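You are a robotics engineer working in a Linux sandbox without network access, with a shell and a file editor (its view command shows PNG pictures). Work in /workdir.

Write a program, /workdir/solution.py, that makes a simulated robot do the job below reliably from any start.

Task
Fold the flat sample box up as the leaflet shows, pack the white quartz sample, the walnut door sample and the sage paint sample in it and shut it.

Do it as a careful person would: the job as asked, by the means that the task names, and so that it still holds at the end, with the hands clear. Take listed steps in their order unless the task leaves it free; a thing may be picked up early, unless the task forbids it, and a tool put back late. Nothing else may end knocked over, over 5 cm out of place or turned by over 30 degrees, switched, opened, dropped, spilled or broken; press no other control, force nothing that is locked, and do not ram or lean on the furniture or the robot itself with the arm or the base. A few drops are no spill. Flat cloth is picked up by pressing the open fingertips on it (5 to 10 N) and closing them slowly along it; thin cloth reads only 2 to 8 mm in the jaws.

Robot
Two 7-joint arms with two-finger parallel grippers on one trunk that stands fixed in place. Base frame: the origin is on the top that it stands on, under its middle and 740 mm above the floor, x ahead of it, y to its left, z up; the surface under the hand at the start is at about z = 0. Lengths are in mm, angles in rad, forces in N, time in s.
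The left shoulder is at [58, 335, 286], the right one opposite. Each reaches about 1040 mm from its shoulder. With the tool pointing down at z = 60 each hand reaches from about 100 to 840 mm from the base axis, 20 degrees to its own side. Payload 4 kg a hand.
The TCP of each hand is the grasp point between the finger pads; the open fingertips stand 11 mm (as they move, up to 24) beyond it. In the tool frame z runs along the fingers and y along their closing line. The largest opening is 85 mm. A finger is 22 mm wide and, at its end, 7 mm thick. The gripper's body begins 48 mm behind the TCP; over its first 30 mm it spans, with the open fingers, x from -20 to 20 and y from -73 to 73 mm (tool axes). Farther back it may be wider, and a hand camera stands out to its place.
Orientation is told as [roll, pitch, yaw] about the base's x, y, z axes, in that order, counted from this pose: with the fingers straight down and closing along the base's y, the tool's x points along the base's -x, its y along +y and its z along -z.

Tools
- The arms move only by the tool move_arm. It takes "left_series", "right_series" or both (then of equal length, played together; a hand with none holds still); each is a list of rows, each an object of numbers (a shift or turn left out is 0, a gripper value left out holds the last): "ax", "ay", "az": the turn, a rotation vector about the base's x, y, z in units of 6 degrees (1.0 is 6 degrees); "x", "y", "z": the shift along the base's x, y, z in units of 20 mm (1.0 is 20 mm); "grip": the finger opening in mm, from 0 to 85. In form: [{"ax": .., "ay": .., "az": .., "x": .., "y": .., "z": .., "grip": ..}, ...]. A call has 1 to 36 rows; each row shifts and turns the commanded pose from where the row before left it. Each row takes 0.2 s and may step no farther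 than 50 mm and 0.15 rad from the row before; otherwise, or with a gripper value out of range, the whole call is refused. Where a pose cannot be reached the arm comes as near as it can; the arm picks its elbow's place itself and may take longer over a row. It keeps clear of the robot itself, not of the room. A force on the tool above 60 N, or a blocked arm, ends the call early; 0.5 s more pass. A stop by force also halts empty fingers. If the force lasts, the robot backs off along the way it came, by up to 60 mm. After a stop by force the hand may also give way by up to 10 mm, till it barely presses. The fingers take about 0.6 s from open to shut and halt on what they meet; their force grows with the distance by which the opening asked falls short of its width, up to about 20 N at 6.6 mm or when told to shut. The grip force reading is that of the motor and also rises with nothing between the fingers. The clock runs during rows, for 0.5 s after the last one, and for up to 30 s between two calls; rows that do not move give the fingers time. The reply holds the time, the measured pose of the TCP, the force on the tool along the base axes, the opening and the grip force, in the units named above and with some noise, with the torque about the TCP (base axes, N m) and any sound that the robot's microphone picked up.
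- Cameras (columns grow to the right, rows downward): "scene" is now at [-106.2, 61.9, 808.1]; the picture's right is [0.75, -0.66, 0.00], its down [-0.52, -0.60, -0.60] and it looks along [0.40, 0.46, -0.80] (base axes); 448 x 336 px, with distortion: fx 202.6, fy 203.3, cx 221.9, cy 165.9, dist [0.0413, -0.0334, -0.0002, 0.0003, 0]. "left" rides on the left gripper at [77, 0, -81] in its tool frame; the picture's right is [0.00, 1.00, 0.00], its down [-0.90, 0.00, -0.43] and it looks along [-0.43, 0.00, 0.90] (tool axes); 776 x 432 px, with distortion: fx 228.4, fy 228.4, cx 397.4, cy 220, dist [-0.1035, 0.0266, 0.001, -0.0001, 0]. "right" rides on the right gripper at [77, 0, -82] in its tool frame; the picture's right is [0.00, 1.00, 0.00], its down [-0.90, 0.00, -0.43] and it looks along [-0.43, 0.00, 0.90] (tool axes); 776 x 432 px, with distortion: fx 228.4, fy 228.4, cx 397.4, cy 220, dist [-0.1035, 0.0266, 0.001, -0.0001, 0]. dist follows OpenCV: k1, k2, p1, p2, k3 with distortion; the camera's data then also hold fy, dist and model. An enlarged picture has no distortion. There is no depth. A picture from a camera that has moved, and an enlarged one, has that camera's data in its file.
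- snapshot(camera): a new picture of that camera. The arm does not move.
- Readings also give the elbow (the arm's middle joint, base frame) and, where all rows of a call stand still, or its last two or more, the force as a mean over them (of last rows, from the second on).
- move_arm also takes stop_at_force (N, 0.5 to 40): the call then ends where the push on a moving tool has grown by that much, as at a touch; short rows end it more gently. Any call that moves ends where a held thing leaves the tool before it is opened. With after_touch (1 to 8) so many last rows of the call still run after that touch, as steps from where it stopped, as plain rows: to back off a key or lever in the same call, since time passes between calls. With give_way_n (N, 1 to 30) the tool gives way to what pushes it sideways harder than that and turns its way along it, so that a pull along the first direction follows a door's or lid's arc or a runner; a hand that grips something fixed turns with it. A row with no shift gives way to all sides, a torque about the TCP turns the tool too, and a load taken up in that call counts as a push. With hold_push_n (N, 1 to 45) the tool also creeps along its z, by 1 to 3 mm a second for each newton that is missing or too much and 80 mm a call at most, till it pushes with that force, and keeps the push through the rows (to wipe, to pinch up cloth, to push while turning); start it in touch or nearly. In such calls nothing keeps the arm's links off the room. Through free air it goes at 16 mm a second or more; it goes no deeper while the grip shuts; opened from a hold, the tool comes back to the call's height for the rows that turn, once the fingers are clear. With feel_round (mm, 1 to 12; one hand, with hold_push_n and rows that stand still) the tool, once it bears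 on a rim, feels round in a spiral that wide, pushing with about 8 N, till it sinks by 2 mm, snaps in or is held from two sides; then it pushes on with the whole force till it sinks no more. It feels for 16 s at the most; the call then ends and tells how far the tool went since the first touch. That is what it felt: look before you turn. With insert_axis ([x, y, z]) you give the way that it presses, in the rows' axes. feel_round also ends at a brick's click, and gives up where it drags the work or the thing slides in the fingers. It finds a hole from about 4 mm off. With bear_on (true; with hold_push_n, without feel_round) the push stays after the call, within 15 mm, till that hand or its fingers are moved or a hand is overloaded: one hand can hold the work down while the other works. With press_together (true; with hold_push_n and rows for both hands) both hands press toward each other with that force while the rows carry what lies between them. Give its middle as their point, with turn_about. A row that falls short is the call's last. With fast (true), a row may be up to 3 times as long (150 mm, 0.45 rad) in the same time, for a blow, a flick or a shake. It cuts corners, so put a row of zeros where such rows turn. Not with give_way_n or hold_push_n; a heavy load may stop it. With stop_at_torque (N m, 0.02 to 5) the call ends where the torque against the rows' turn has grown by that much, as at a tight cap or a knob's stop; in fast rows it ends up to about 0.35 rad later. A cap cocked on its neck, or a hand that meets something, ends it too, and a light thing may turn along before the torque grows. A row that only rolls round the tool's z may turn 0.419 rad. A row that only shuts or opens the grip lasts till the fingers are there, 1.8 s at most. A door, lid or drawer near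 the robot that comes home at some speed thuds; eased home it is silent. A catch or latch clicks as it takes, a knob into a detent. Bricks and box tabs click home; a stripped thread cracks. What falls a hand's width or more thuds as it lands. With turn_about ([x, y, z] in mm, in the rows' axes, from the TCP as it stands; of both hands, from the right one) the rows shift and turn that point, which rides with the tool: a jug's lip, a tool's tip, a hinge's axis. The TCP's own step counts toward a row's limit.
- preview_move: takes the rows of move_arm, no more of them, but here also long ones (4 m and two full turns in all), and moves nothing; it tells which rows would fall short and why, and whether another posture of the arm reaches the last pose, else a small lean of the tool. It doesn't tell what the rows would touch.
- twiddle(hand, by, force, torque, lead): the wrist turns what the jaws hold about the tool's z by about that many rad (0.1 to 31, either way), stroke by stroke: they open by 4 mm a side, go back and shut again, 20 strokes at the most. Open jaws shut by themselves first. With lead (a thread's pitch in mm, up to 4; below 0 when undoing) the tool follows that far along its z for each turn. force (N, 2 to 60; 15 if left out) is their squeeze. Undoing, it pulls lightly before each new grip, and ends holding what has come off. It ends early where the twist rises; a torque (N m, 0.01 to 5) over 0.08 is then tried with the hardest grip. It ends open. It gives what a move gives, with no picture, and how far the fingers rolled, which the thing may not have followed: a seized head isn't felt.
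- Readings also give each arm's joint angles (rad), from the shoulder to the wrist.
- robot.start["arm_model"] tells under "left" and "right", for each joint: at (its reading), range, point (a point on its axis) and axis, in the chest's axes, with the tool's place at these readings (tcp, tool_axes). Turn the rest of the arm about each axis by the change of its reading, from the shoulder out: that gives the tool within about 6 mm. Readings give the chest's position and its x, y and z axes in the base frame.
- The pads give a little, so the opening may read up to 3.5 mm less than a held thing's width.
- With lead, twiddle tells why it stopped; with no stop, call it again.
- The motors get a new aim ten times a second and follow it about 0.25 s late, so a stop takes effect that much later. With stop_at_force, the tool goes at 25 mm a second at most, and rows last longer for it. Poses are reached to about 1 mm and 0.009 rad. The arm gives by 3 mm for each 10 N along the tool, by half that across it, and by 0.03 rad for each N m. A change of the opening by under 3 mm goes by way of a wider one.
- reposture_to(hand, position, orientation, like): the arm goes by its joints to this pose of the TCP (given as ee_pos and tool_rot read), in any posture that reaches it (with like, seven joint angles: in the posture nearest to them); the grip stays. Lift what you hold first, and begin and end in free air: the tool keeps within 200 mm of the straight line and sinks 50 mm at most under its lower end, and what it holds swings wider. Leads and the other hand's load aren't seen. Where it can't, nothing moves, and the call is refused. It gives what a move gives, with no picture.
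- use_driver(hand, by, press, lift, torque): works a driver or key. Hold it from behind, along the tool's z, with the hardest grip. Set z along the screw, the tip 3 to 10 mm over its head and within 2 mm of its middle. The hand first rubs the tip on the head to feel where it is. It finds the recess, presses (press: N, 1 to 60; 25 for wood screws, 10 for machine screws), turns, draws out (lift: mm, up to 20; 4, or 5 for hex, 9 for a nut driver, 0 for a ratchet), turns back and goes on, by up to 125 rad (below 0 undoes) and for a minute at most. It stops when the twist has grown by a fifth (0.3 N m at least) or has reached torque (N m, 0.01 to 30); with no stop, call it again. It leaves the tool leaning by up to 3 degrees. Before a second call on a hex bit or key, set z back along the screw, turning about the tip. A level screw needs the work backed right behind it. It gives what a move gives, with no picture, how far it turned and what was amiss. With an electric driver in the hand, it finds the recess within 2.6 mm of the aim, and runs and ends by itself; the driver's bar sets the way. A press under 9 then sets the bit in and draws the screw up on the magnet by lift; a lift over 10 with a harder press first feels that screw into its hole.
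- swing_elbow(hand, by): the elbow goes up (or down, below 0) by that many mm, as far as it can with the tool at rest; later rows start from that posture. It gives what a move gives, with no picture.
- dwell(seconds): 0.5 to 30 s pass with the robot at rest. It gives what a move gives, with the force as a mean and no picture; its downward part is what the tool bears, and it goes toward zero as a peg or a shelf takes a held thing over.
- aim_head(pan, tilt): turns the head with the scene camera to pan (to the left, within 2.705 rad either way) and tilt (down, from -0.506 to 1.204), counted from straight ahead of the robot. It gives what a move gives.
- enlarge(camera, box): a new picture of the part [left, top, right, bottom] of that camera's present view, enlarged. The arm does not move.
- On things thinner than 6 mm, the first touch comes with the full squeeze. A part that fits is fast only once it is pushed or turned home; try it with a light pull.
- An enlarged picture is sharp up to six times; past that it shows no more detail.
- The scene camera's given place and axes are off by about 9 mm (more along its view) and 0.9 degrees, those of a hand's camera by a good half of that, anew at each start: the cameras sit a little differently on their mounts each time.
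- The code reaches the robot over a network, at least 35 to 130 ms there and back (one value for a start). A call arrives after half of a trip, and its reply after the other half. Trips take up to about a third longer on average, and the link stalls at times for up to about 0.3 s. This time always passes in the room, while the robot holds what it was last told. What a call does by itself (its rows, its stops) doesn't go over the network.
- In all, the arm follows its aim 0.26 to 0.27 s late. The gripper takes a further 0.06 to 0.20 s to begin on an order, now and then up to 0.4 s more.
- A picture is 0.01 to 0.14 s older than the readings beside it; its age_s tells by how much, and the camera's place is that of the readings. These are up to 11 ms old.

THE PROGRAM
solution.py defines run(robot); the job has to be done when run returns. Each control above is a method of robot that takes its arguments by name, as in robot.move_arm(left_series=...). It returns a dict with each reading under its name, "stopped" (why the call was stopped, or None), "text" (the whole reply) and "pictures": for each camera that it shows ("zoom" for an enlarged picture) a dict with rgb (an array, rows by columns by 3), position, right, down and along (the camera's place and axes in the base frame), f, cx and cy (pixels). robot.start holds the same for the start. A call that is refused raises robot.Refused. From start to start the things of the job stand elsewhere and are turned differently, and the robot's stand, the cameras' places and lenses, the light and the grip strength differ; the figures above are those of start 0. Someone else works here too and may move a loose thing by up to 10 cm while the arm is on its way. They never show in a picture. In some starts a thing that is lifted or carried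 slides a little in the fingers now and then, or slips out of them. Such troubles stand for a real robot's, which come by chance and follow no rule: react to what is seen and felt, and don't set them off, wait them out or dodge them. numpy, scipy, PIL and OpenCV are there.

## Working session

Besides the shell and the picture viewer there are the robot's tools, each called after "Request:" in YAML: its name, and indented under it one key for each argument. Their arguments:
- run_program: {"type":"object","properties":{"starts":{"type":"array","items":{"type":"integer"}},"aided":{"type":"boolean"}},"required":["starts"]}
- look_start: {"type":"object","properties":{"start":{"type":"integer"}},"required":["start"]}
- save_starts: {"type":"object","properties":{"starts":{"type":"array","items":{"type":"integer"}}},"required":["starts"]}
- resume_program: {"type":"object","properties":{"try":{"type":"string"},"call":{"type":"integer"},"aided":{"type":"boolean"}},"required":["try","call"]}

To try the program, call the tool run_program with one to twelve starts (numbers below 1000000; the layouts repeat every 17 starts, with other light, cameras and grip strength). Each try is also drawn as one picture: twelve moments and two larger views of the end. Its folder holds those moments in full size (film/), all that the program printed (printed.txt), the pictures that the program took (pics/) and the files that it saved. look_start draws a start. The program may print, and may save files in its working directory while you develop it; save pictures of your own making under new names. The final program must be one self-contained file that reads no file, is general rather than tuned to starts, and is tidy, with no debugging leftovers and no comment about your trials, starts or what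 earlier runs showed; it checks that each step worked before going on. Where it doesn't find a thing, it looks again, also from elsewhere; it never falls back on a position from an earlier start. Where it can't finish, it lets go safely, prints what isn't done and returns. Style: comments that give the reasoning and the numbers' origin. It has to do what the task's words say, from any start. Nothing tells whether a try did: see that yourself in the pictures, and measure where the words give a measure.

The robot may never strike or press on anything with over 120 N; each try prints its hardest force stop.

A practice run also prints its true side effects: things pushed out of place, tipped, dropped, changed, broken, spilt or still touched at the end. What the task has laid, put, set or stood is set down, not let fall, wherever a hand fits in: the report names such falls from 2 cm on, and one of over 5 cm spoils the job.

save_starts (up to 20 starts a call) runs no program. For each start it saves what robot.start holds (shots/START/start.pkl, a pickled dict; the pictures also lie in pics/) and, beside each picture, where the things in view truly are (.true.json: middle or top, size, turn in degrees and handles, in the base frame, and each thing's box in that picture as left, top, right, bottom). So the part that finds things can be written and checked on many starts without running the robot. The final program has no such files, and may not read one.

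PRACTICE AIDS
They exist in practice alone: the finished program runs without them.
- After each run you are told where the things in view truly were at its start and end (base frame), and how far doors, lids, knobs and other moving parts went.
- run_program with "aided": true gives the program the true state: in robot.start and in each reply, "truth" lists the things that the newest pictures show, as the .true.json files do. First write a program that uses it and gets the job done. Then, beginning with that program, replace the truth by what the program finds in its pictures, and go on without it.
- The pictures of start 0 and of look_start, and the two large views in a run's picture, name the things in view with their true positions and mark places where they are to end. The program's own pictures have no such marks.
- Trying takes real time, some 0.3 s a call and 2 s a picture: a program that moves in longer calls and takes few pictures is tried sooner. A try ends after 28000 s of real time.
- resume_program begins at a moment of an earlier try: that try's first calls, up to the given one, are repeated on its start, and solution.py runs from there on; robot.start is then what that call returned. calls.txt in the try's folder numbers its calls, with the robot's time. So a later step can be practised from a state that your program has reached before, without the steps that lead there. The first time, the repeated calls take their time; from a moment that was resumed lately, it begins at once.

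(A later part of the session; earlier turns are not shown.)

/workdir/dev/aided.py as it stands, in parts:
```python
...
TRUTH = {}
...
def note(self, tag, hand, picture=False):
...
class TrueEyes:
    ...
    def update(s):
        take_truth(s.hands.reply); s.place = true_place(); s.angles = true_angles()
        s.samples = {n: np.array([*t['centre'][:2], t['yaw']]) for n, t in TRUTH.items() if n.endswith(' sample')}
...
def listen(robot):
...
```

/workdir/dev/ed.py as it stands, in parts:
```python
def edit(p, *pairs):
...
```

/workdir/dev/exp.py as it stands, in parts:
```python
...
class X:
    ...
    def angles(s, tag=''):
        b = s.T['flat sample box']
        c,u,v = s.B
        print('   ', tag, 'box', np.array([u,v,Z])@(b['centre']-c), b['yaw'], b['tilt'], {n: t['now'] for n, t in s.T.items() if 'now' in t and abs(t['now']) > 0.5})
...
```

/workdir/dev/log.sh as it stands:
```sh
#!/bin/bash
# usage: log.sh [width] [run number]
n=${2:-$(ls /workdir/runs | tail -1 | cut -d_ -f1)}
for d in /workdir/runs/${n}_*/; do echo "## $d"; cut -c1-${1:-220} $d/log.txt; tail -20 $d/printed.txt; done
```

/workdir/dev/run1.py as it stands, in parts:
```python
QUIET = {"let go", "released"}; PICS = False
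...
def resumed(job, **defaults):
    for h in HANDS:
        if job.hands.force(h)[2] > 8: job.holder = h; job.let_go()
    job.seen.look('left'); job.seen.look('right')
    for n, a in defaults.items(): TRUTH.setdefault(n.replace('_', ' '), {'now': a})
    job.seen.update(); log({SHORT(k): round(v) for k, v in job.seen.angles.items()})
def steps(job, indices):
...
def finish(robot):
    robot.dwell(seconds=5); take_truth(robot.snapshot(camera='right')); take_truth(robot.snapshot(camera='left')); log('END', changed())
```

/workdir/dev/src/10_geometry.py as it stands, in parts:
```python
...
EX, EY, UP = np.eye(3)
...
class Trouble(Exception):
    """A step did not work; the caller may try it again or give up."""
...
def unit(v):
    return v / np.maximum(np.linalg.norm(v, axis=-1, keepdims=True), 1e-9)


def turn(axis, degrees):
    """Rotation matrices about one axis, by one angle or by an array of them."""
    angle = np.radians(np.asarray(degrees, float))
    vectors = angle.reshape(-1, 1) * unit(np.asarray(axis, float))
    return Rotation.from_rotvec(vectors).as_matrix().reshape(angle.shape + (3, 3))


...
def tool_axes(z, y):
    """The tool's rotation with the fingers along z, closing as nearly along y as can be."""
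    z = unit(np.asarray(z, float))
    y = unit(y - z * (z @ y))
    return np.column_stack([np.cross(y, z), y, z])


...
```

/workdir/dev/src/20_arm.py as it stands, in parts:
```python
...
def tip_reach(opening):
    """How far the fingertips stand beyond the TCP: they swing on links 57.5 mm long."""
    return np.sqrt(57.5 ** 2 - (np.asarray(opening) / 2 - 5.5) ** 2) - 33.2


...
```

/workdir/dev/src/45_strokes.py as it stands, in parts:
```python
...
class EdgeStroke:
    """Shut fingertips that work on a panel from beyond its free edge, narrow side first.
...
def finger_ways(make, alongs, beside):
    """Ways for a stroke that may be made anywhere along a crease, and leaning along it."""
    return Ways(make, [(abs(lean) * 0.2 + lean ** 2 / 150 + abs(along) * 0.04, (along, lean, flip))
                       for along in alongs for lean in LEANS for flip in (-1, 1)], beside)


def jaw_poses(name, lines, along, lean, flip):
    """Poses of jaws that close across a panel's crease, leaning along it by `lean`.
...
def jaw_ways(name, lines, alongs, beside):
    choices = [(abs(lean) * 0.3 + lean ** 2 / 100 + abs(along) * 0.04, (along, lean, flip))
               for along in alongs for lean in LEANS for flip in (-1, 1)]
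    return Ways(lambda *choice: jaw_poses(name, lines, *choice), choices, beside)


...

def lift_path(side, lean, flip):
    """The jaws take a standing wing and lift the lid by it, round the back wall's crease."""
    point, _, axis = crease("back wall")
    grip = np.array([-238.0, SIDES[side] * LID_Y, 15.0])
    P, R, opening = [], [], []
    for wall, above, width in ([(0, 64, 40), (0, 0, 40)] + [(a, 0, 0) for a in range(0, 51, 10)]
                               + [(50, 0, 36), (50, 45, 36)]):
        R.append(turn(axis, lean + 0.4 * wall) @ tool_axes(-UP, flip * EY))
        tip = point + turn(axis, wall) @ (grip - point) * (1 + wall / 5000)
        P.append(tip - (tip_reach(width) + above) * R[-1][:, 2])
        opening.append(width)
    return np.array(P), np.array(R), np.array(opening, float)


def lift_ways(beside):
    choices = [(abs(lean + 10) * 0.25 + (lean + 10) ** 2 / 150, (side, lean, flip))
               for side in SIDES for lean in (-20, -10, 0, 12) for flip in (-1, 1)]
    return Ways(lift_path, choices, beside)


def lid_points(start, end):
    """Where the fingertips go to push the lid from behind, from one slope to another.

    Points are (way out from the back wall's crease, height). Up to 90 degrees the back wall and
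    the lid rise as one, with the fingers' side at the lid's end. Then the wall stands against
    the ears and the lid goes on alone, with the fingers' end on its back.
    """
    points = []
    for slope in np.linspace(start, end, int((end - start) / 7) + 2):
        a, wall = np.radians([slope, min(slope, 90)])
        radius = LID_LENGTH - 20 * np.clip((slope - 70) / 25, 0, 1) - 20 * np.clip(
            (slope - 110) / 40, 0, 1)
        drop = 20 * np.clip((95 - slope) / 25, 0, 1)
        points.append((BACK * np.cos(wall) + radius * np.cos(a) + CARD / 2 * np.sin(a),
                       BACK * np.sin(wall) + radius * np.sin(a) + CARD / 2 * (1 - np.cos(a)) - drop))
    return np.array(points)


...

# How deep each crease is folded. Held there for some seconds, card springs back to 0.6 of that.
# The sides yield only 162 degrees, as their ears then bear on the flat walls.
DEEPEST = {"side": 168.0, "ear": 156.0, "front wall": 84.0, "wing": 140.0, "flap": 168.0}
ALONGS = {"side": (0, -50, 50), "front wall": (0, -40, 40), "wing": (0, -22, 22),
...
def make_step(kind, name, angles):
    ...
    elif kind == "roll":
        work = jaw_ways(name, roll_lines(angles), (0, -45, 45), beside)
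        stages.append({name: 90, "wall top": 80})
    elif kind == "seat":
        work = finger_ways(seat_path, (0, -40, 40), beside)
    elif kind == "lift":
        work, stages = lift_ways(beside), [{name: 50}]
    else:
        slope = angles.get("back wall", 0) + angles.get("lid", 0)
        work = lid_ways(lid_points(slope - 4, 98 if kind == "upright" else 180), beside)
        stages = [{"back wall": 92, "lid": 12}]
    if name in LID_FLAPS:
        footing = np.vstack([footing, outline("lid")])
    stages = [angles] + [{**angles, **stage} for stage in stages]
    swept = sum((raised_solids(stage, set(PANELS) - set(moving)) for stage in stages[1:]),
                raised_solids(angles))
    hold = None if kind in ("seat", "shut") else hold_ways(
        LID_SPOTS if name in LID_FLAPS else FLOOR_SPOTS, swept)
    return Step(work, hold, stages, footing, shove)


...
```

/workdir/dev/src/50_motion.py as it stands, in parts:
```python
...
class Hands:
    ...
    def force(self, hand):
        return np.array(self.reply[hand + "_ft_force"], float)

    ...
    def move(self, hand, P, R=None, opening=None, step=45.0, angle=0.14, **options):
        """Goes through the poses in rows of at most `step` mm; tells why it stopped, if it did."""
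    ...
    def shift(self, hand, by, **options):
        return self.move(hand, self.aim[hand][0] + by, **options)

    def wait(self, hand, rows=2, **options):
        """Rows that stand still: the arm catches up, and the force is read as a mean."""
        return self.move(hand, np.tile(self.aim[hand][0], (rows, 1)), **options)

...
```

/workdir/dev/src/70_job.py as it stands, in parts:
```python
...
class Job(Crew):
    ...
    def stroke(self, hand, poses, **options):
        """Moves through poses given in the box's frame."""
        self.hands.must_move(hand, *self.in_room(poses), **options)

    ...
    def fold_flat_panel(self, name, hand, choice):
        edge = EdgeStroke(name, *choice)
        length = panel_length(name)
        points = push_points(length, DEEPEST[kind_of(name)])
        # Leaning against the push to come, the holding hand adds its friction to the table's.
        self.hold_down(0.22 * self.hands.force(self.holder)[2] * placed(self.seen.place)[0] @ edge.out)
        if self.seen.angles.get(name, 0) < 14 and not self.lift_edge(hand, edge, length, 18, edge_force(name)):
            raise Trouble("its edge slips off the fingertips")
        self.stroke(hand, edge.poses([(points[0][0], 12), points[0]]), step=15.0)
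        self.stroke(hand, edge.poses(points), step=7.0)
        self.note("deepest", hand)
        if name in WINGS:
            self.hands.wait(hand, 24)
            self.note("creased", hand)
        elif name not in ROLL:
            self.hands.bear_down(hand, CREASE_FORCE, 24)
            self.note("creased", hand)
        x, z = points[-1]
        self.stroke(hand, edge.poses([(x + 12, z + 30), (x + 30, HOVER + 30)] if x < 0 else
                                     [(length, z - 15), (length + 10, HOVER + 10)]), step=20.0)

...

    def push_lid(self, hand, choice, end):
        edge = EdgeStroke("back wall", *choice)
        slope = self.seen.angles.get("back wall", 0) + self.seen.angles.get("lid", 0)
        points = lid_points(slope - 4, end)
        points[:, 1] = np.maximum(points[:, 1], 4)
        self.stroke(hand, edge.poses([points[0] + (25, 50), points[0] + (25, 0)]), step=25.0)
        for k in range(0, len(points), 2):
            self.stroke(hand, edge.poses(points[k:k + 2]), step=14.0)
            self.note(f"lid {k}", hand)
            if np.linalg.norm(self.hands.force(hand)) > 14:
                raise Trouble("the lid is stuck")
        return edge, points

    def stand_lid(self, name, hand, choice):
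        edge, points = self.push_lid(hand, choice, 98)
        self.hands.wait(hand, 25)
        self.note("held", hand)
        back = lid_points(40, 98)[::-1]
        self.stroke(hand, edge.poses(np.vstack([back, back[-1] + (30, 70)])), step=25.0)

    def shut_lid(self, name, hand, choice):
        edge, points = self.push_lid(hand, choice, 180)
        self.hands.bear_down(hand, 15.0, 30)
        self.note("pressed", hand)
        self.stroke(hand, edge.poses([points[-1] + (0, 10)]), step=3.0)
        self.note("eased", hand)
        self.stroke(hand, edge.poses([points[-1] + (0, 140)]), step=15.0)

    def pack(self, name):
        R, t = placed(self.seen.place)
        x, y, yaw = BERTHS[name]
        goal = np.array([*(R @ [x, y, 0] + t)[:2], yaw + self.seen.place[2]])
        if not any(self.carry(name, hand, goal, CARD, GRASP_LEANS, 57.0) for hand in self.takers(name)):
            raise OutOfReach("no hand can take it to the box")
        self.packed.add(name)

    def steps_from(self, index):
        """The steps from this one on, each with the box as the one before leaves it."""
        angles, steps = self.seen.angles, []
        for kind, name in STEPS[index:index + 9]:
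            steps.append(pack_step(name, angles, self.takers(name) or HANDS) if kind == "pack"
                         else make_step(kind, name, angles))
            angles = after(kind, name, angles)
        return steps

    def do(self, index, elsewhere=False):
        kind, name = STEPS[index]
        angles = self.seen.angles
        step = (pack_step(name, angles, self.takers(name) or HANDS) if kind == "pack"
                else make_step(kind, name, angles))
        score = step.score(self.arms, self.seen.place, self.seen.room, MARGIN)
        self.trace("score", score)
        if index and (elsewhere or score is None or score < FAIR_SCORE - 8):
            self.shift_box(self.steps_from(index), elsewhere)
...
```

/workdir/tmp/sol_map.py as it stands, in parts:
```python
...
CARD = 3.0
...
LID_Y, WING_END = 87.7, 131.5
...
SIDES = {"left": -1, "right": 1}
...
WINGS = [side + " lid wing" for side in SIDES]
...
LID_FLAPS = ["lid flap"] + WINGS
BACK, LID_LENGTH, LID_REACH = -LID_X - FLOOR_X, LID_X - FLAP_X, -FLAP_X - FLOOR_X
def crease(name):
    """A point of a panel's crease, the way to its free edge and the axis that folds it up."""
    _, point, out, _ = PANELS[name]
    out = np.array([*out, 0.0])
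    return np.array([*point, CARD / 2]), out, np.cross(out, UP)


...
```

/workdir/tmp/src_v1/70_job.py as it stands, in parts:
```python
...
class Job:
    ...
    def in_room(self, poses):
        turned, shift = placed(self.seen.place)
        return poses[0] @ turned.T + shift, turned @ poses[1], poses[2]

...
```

```bash
cd /workdir && sed -n '292,300p' runs/047_start9/calls.txt && python3 - <<'EOF'
from dev.ed import edit
edit('45_strokes.py',
 (("def lift_path(side", "def lift_ways("), '''def lift_path(side, lean, flip):
    """The jaws take a standing wing and lift the lid by it, round the back wall's crease.

    They lean inward as the wing does: bent back to the upright, it would stay so.
    """
    point, _, axis = crease("back wall")
    _, out, wing_axis = crease(side + " lid wing")
    fold = turn(wing_axis, 103.0)
    grip = np.array([-238.0, SIDES[side] * LID_Y, CARD / 2]) + 14 * fold @ out
    P, R, opening = [], [], []
    for wall, above, width in ([(0, 64, 36), (0, 0, 36)] + [(a, 0, 0) for a in range(0, 51, 10)]
                               + [(50, 0, 36), (50, 45, 36)]):
        across = turn(axis, wall) @ fold[:, 2]
        down = turn(axis, lean + 0.4 * wall) @ -UP
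        R.append(tool_axes(unit(down - (down @ across) * across), flip * across))
        tip = point + turn(axis, wall) @ (grip - point)
        P.append(tip - (tip_reach(width) + above) * R[-1][:, 2])
        opening.append(width)
    return np.array(P), np.array(R), np.array(opening, float)


'''),
 (("def lid_points(", "# How deep each crease"), '''def lid_point(slope):
    """Where a fingertip goes to push the lid from behind to this slope.

    It is (way out from the back wall's crease, height). Up to 90 degrees the back wall and the
    lid rise as one, with the finger's side at the lid's end. Then the wall stands against the
    ears and the lid goes on alone, with the finger's end on its back.
    """
    a, wall = np.radians([slope, min(slope, 90)])
    radius = np.interp(slope, [70, 95, 150], [LID_LENGTH, LID_LENGTH - 20, 124])
    drop = np.interp(slope, [70, 95], [17, 0])
    return np.array([BACK * np.cos(wall) + radius * np.cos(a) + CARD / 2 * np.sin(a), max(
        BACK * np.sin(wall) + radius * np.sin(a) + CARD / 2 * (1 - np.cos(a)) - drop, 4)])


def slopes(start, end):
    return np.linspace(start, end, int(abs(end - start) / 7) + 2)


def upright_points(slope):
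    """The shut fingers come down behind the lid's end, push it just past upright and go back."""
    rise = [lid_point(a) for a in slopes(slope - 4, 98)]
    back = [lid_point(a) for a in slopes(90, 40)]
    return np.array([rise[0] + (25, 90), rise[0] + (25, 0), *rise]), np.array(
        [*back, back[-1] + (30, 70)])


def shut_line(slope, opening=85.0):
    """The rear fingertip pushes the lid, whose end is between the open jaws. As the hand tilts
    forward, the front fingertip comes to stand before the flap, 10 mm above the flap's edge."""
    return *lid_point(slope), np.interp(slope, [110, 155], [0, -18]), opening


def shut_lines(slope):
    x, z, *rest = shut_line(slope - 4)
    return [(x + 15, z + 70, *rest), (x + 15, z, *rest)] + [
        shut_line(a) for a in slopes(slope - 4, TUCK_SLOPE)]


# The flap's edge comes down to the wall top at a slope of 166 degrees; at 170 it is well inside.
TUCK_SLOPE, TUCKED_SLOPE, SHUT_SLOPE = 160.0, 169.5, 181.0
'''),
 ('"wing": 140.0, "flap": 168.0}', '"wing": 168.0, "flap": 140.0}'),
 (("""    else:
        slope = angles.get("back wall", 0)""", "    if name in LID_FLAPS:\n        footing"), '''    else:
        slope = angles.get("back wall", 0) + angles.get("lid", 0)
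        if kind == "upright":
            keys = np.vstack(upright_points(slope))[::2]
            work = finger_ways(lambda *choice: EdgeStroke(name, *choice).poses(keys), (0, -45, 45), beside)
        else:
            lines = shut_lines(slope)[::3] + [shut_line(SHUT_SLOPE)]
            work = jaw_ways("back wall", lines, (0, -35, 35), beside)
        stages = [{"back wall": 92, "lid": 12}]
'''))
edit('70_job.py',
 ("        if name in WINGS:\n            self.hands.wait", "        if name == \"lid flap\":\n            self.hands.wait"),
 (("    def push_lid(", "    def pack(self"), '''    def stand_lid(self, name, hand, choice):
        edge = EdgeStroke(name, *choice)
        rise, back = upright_points(self.seen.angles.get("back wall", 0) + self.seen.angles.get("lid", 0))
        self.stroke(hand, edge.poses(rise[:2]), step=25.0)
        self.stroke(hand, edge.poses(rise[2:]), step=14.0)
        self.hands.wait(hand, 25)
        self.note("held", hand)
        self.stroke(hand, edge.poses(back), step=25.0)

    def shut_lid(self, name, hand, choice):
        hands = self.hands

        def poses(lines):
            return self.in_room(jaw_poses("back wall", lines, *choice))

        lines = shut_lines(self.seen.angles.get("back wall", 0) + self.seen.angles.get("lid", 0))
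        hands.work(hand, *poses(lines[:2]), step=25.0)
        for k in range(2, len(lines), 3):
            hands.work(hand, *poses(lines[k:k + 3]), step=14.0)
            self.note(f"lid {k}", hand)
            if np.linalg.norm(hands.force(hand)) > 8:
                raise Trouble("the lid is stuck")
        slope = TUCK_SLOPE
        for opening in (68, 63, 58, 53):
            hands.work(hand, *poses([shut_line(slope, opening)] * 4))
            self.note(f"squeezed {opening}", hand, True)
            why = hands.move(hand, *poses([shut_line(TUCKED_SLOPE, opening)]), step=2.5, stop_at_force=5.0)
            self.note(f"lowered {why}", hand, True)
            if not why:
                break
            slope = 166.5
        else:
            raise Trouble("its flap does not go in")
        hands.work(hand, *poses([shut_line(TUCKED_SLOPE)] * 3))
        self.note("opened", hand, True)
        hands.move(hand, *poses([shut_line(175), shut_line(SHUT_SLOPE)]), step=4.0, stop_at_force=12.0)
        hands.wait(hand, 28)
        self.note("pressed", hand, True)
        hands.shift(hand, 12 * UP, step=4.0)
        self.note("eased", hand, True)
        hands.shift(hand, 130 * UP, step=20.0)

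'''))
EOF
cat > dev/x5.py <<'EOF'
START = 9
def run(robot):
    listen(robot); job = Job(robot); h = job.hands
    resumed(job, front_wall=89.5, wall_top=93, inner_wall=86, left_front_ear=89.5, right_front_ear=89.5, left_side=91, right_side=91, left_back_ear=81, right_back_ear=74)
    for n, c, y in (('white quartz sample', [632, 616, 10], -45), ('walnut door sample', [423, 663, 10], 16), ('sage paint sample', [720, 480, 10], -135)):
        TRUTH.setdefault(n, {'centre': c, 'yaw': y})
    job.seen.update()
    if steps(job, (2, 6, 11, 12, 13, 14, 15)):
        for k in (16, 17, 18): steps(job, (k,))
        steps(job, (19,))
    finish(robot)
PICS = True; QUIET = {'let go', 'lift', 'bear', 'edge', 'released', 'grasped', 'carried'}
EOF
dev/build.sh dev/truthroom.py dev/aided.py dev/run1.py dev/x5.py; cat dev/mock.py | head -70
```

```text
292 594.9 s move_arm
293 596.1 s move_arm
294 597.4 s move_arm
295 597.5 s snapshot
296 601.2 s move_arm
297 603.4 s reposture_to
298 603.5 s snapshot
299 605.0 s move_arm
300 606.0 s move_arm
"""Kinematic stand-in for the robot: catches code errors and planning dead ends offline."""
import os; os.environ['OMP_NUM_THREADS']=os.environ['OPENBLAS_NUM_THREADS']='1'
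import pickle, json, sys, time
os.chdir('/workdir/tmp')
src = open('/workdir/solution.py').read()
G = {'__name__': 'solution'}; exec(compile(src, '/workdir/solution.py', 'exec'), G); globals().update({k: v for k, v in G.items() if k != '__name__'})
class Mock:
    class Refused(Exception): pass
    def __init__(s, k):
        s.start = pickle.load(open(f'/workdir/shots/{k}/start.pkl', 'rb')); s.T = {}
        for c in ('scene', 'left', 'right'):
            for x in json.load(open(f'/workdir/shots/{k}/pics/000_{c}.true.json'))['things']: s.T[x['name']] = x
        s.start['truth'] = list(s.T.values()); s.start.setdefault('text', '')
        s.arms = {h: Arm(s.start, h) for h in HANDS}; s.q = {h: np.array(s.start[h+'_joint angles']) for h in HANDS}
        s.w = {h: 85. for h in HANDS}; s.F = {h: np.zeros(3) for h in HANDS}; s.t = 0; s.calls = 0
    def set(s, name, a):
        n = 'flat sample box '+name; s.T[n] = {**s.T.get(n, {'name': n}), 'now': a}
    def reply(s, stopped=None):
        s.calls += 1; r = {'stopped': stopped, 'text': stopped or '', 'time_s': s.t, 'truth': list(s.T.values()), 'pictures': {}}
        for h in HANDS:
            _, _, P, R = s.arms[h].forward(s.q[h])
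            r.update({h+'_ee_pos': P, h+'_tool_rot': Rotation.from_matrix(R@TOOL_DOWN).as_euler('xyz'), h+'_joint angles': s.q[h], h+'_ft_force': s.F[h], h+'_grip_width': s.w[h]})
        return r
    def move_arm(s, left_series=None, right_series=None, **o):
        why = None
        for h, rows in (('left', left_series), ('right', right_series)):
            if not rows: continue
            assert len(rows) <= 36
            _, _, P, R = s.arms[h].forward(s.q[h])
            for r in rows:
                d = 20*np.array([r.get(k, 0) for k in 'xyz']); v = np.radians(6)*np.array([r.get('a'+k, 0) for k in 'xyz'])
                assert np.linalg.norm(d) <= 50 and np.linalg.norm(v) <= 0.15 or o.get('fast'), (d, v)
                P = P+d; R = Rotation.from_rotvec(v).as_matrix()@R
                for _ in range(6): s.q[h], e = s.arms[h].step(s.q[h], P, R)
                if e > 0.004 or s.arms[h].joint_room(s.q[h]) < 0: why = 'out of reach (mock)'
                if 'grip' in r: assert 0 <= r['grip'] <= 85; s.w[h] = r['grip'] or s.held
            s.F[h] = UP*o.get('hold_push_n', 0)
        s.t += 0.2*len(left_series or right_series)+0.6
        return s.reply(why or ('touch' if 'stop_at_force' in o and s.touch else None))
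    touch = False; held = 0
    def reposture_to(s, hand, position, orientation, like):
        s.t += 0.8+2.86*np.abs(np.array(like)-s.q[hand]).max(); s.q[hand] = np.array(like); return s.reply()
    def snapshot(s, camera): return s.reply()
    def dwell(s, seconds): s.t += seconds; return s.reply()
def install(m):
    """Lets the mock's world follow what the program means to do."""
    if not hasattr(Job, '_do'): Job._do, Job._slide, Job._carry = Job.do, Job.slide, Job.carry
    out = []
    def do(self, index, *a):
        kind, name = STEPS[index]
        try: Job._do(self, index, *a)
        except Trouble as t: out.append(f'!!{kind} {name}: {t}'); raise
        for n, v in after(kind, name, self.seen.angles).items(): m.set(n, v)
        self.hands.reply = m.reply(); self.seen.update(); out.append(f"{kind[:2]}{(self.holder or '-')[0]}{m.t:.0f}")
    def look(s, hand):
        b = m.T['flat sample box']
        m.T['flat sample box'] = {**b, 'centre': [*s.place[:2], 2], 'yaw': s.place[2] + 90}
        for n, v in s.samples.items(): m.T[n] = {**m.T[n], 'centre': [*v[:2], 10], 'yaw': v[2]}
        s.hands.reply = m.reply(); s.update()
    def slide(self, *a):
        m.held = 3; r = Job._slide(self, *a); m.held = 0; x, y, w = self.seen.place
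        out.append(f'[{(x+y)*.707:.0f},{(x-y)*.707:.0f},{wrap(w-45):.0f}]' if self.seen.wall_d < 500 else f'[{x:.0f},{y:.0f},{w:.0f}]'); return r
    def carry(self, name, hand, *a):
        m.held = 47; r = Job._carry(self, name, hand, *a); m.held = 0
        if r: out.append(f'({name[:2]}{hand[0]})')
        return r
    Job.do, Job.slide, Job.carry, TrueEyes.look = do, slide, carry, look
    Job.lift_edge = lambda *a: True
    return out
if __name__ == '__main__':
```

Request:
resume_program:
  try: "047_start9"
  call: 295
  aided: true

```text
start 9: the program ran to its end; ended at 1075 s after 235 calls; force stops 0; side effects: none; picture: runs/057_start9/film.png
truly, at the start (base frame, mm): flat sample box middle [312.0, 362.0, 2.0], turned 108.0 degrees; white quartz sample middle [632.0, 616.0, 10.0], turned -45.0 degrees; flat sample box inside top [310.0, 361.0, 3.0], turned 108.0 degrees; walnut door sample middle [423.0, 663.0, 10.0], turned 16.0 degrees; sage paint sample middle [600.0, 354.0, 10.0], turned -135.0 degrees; sample box leaflet middle [364.0, 30.0, 133.0], turned -142.0 degrees; flat sample box right front ear middle [392.0, 511.0, 2.0], turned to -0.0 degrees (shut 90.0, open 0.0); flat sample box wall top middle [456.0, 408.0, 2.0], turned to -0.0 degrees (shut 90.0, open 0.0); flat sample box front wall middle [428.0, 399.0, 2.0], turned to -0.0 degrees (shut 90.0, open 0.0); flat sample box inner wall middle [483.0, 417.0, 2.0], turned to 0.0 degrees (shut 90.0, open 0.0); flat sample box right side middle [276.0, 473.0, 2.0], turned to 0.0 degrees (shut 90.0, open 0.0); flat sample box left front ear middle [465.0, 288.0, 2.0], turned to -0.0 degrees (shut 90.0, open 0.0); flat sample box left side middle [348.0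, 250.0, 2.0], turned to 0.0 degrees (shut 90.0, open 0.0); flat sample box left back ear middle [233.0, 213.0, 2.0], turned to 0.0 degrees (shut 90.0, open 0.0); flat sample box right back ear middle [160.0, 435.0, 2.0], turned to 0.0 degrees (shut 90.0, open 0.0); flat sample box back wall middle [196.0, 324.0, 2.0], turned to -0.0 degrees (shut 90.0, open 0.0)
truly, at the end (base frame, mm): flat sample box middle [473.0, 362.0, 2.0], turned 110.0 degrees; white quartz sample middle [423.0, 343.0, 13.0], turned -71.0 degrees; flat sample box inside top [471.0, 362.0, 3.0], turned 110.0 degrees; walnut door sample middle [506.0, 337.0, 13.0], turned 19.0 degrees; sage paint sample middle [484.0, 400.0, 13.0], turned -161.0 degrees; flat sample box wall top middle [561.0, 394.0, 52.0], turned to 92.7 degrees (shut 90.0, open 0.0); flat sample box lid flap middle [365.0, 324.0, 226.0], turned to 78.6 degrees (shut 90.0, open 0.0); flat sample box inner wall middle [557.0, 392.0, 27.0], turned to 86.5 degrees (shut 90.0, open 0.0); flat sample box front wall middle [564.0, 395.0, 27.0], turned to 89.5 degrees (shut 90.0, open 0.0); flat sample box left lid wing middle [394.0, 245.0, 134.0], turned to 99.5 degrees (shut 90.0, open 0.0); flat sample box left side middle [503.0, 277.0, 27.0], turned to 91.1 degrees (shut 90.0, open 0.0); flat sample box lid middle [347.0, 317.0, 130.0], turned to 42.4 degrees (shut 90.0, open 0.0); flat sample box right lid wing middle [338.0, 403.0, 134.0], turned to 99.9 degrees (shut 90.0, open 0.0); flat sample box right side middle [442.0, 448.0, 27.0], turned to 90.8 degrees (shut 90.0, open 0.0); flat sample box left back ear middle [406.0, 272.0, 26.0], turned to 89.7 degrees (shut 90.0, open 0.0); flat sample box right back ear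 middle [363.0, 390.0, 27.0], turned to 89.0 degrees (shut 90.0, open 0.0)
truly, parts that move: flat sample box right front ear turns from 90 (shut) to 0 (open) degrees: -0 at the start, -0 to 89.6 on the way, 89.6 at the end; flat sample box wall top turns from 90 (shut) to 0 (open) degrees: -0 at the start, -0 to 94.9 on the way, 92.7 at the end; flat sample box front wall turns from 90 (shut) to 0 (open) degrees: -0 at the start, -0 to 89.6 on the way, 89.5 at the end; flat sample box inner wall turns from 90 (shut) to 0 (open) degrees: 0 at the start, 0 to 86.5 on the way, 86.5 at the end; flat sample box right side turns from 90 (shut) to 0 (open) degrees: 0 at the start, 0 to 91.2 on the way, 90.8 at the end; flat sample box left front ear turns from 90 (shut) to 0 (open) degrees: -0 at the start, -0 to 89.6 on the way, 89.6 at the end; flat sample box left side turns from 90 (shut) to 0 (open) degrees: 0 at the start, 0 to 91.3 on the way, 91.1 at the end; flat sample box left back ear turns from 90 (shut) to 0 (open) degrees: 0 at the start, 0 to 155.6 on the way, 89.7 at the end
```

```bash
cd /workdir; dev/log.sh 200 | head -120
```

```text
## /workdir/runs/057_start9/
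{'wt': 93, 'fw': 90, 'iw': 86, 'ls': 91, 'rs': 91, 'lbe': 81, 'rbe': 74, 'bw': 0, 'lid': 0, 'llw': 0, 'rlw': 0, 'lfe': 90, 'rfe': 90}
== 2 ear right back ear
   score 46.0
   way left (90, 14, 180)
  629 deepest l tip=-67,58,28 e=-1,0,0 F=0,-1,1 w=0 oF=-2,-1,21  fw=90 iw=86 lbe=81 lfe=90 ls=91 rbe=156 rfe=90 rs=91 wt=93 box=[465. 369.  19.]t0
  631 done l tip=-102,54,78 e=0,1,0 F=-1,0,0 w=0 oF=-2,-1,22  rbe=91
== 6 ear left back ear
   score 59.0
   way right (180, 14, 90)
  676 deepest r tip=-64,-62,26 e=0,0,0 F=0,0,0 w=0 oF=1,1,40  lbe=156 box=[463. 366.  19.]t0
  678 done r tip=-100,-53,77 e=0,0,-1 F=0,0,0 w=0 oF=1,1,39  lbe=90
== 11 crease lid flap
   score 64.0
   way right (-35, -12, 1)
  739 deepest r tip=-321,-34,24 e=-1,1,1 F=-2,0,2 w=0 oF=9,-1,40  lid=0 flap=134 rlw=1 box=[462. 366.  19.]t0
  744 creased r tip=-321,-34,23 e=0,1,0 F=-2,1,2 w=0 oF=7,0,41  flap=136
  746 done r tip=-351,-35,109 e=0,0,0 F=-1,0,0 w=0 oF=7,-1,41  flap=78
== 12 crease left lid wing
   score 51.0
   way right (22, 12, -1)
  788 deepest r tip=-287,-70,13 e=0,0,2 F=-1,-2,4 w=0 oF=0,8,40  llw=161 box=[459. 366.  19.]t0
  794 creased r tip=-288,-69,6 e=0,0,0 F=1,3,23 w=0 oF=0,7,40  llw=172
  796 done r tip=-291,-111,91 e=0,0,0 F=0,0,-1 w=0 oF=0,8,40  llw=100
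== 13 crease right lid wing
   score None
   slide [459. 366.  19.] [479. 366.  19.] 3
  827 gripped l tip=0,91,25 e=0,0,0 F=-1,0,0 w=3 oF=-1,-1,0  box=[459. 366.  19.]t1
  828 slid l tip=18,85,25 e=0,0,0 F=0,-1,4 w=3 oF=1,0,0  bw=0 box=[479. 365.  19.]t1
   way left (22, 24, 1)
  874 deepest l tip=-243,69,14 e=0,-1,2 F=1,1,6 w=0 oF=-1,-8,41  lid=0 rlw=160 box=[479. 365.  19.]t0
  880 creased l tip=-242,68,7 e=0,0,0 F=0,-2,25 w=0 oF=0,-8,40  rlw=172
  882 done l tip=-244,101,102 e=0,0,0 F=-1,0,0 w=0 oF=0,-7,40  rlw=100
== 14 lift back wall
   score 60.0
   way right ('left', -20, -1)
  908 pinched r tip=-237,-85,15 e=0,0,0 F=0,0,0 w=3 oF=2,0,37  llw=103 box=[476. 363.  19.]t0
  916 raised r tip=-177,-85,119 e=0,0,0 F=0,1,-4 w=3 oF=1,0,38  bw=52 llw=102 lid=-5 box=[476. 362.  19.]t0
  918 done r tip=-178,-77,164 e=0,0,0 F=-1,-1,-1 w=36 oF=1,1,38  bw=13 llw=100 lid=-3
== 15 upright back wall
   score 53.0
   way right (-45, -24, -1)
  954 held r tip=-87,-45,215 e=0,0,0 F=0,0,0 w=0 oF=1,0,40  bw=89 lid=10 flap=79 box=[474. 362.  19.]t0
  959 done r tip=-318,-44,207 e=0,1,0 F=-1,-1,0 w=0 oF=0,1,40  bw=36 lid=-0
== 16 pack white quartz sample
   score 80.0
  980 down l tip=-53,-1,8 e=0,0,0 F=0,0,-2 w=48 oF=1,1,0  lid=-1 box=[472. 362.  19.]t0
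== 17 pack walnut door sample
   score 73.0
 1000 down l tip=23,-33,8 e=0,0,0 F=0,0,0 w=48 oF=-1,1,-1  
== 18 pack sage paint sample
   score 80.0
 1018 down l tip=24,32,8 e=0,0,0 F=1,0,0 w=48 oF=0,0,0  
== 19 shut lid
   score 78.0
   way left (-35, 0, -1)
 1037 lid 2 l tip=-221,-35,149 e=0,0,0 F=1,-1,0 w=85 oF=0,1,-1  bw=45 lid=-0 box=[473. 362.  19.]t0
 1039 lid 5 l tip=-154,-36,196 e=0,-1,0 F=1,0,0 w=85 oF=0,0,0  bw=63 lid=3
 1041 lid 8 l tip=-73,-35,215 e=0,0,-1 F=-1,0,0 w=85 oF=0,-1,0  bw=81 lid=6
 1043 lid 11 l tip=-13,-35,203 e=0,0,0 F=-1,1,1 w=85 oF=-1,0,1  bw=90 lid=14
 1045 lid 14 l tip=27,-36,162 e=0,-1,-1 F=-1,-1,1 w=85 oF=0,0,0  lid=35 box=[472. 362.  20.]t0
 1047 lid 17 l tip=49,-35,113 e=0,0,0 F=-1,0,0 w=85 oF=-1,0,0  lid=55 flap=78
 1048 lid 20 l tip=60,-35,83 e=0,0,0 F=0,0,1 w=85 oF=0,0,0  lid=69
 1050 squeezed 68 l tip=52,-35,87 e=0,0,1 F=0,0,3 w=70 oF=0,0,-1  lid=68 flap=100 box=[473. 362.  20.]t0
 1052 lowered stopped in row 8 (left hand): the held thing left the tool; the commanded pose is now the measured one l tip=55,-35,71 e=0,0,0 F=0,0,1 w=68 oF=0,0,-1 ['stopped in row 8 (left hand): the 
 1054 squeezed 63 l tip=54,-35,73 e=0,0,0 F=0,0,1 w=63 oF=0,0,0  flap=102
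 1055 lowered None l tip=55,-34,67 e=0,1,0 F=1,0,1 w=63 oF=1,0,1  lid=80 flap=100
 1056 opened l tip=66,-35,67 e=0,0,3 F=-2,0,7 w=86 oF=0,0,0  fw=89 lid=77 flap=93
 1064 pressed l tip=66,-34,68 e=1,0,1 F=-1,1,4 w=85 oF=0,0,0  fw=90 lid=76 flap=94 box=[473. 362.  20.]t0
 1066 eased l tip=67,-35,79 e=1,-1,0 F=0,0,1 w=85 oF=1,-1,1  lid=72 flap=79
 1069 done l tip=65,-36,209 e=1,-1,0 F=0,-1,0 w=85 oF=0,0,-1  lid=42 rbe=89
END 
```

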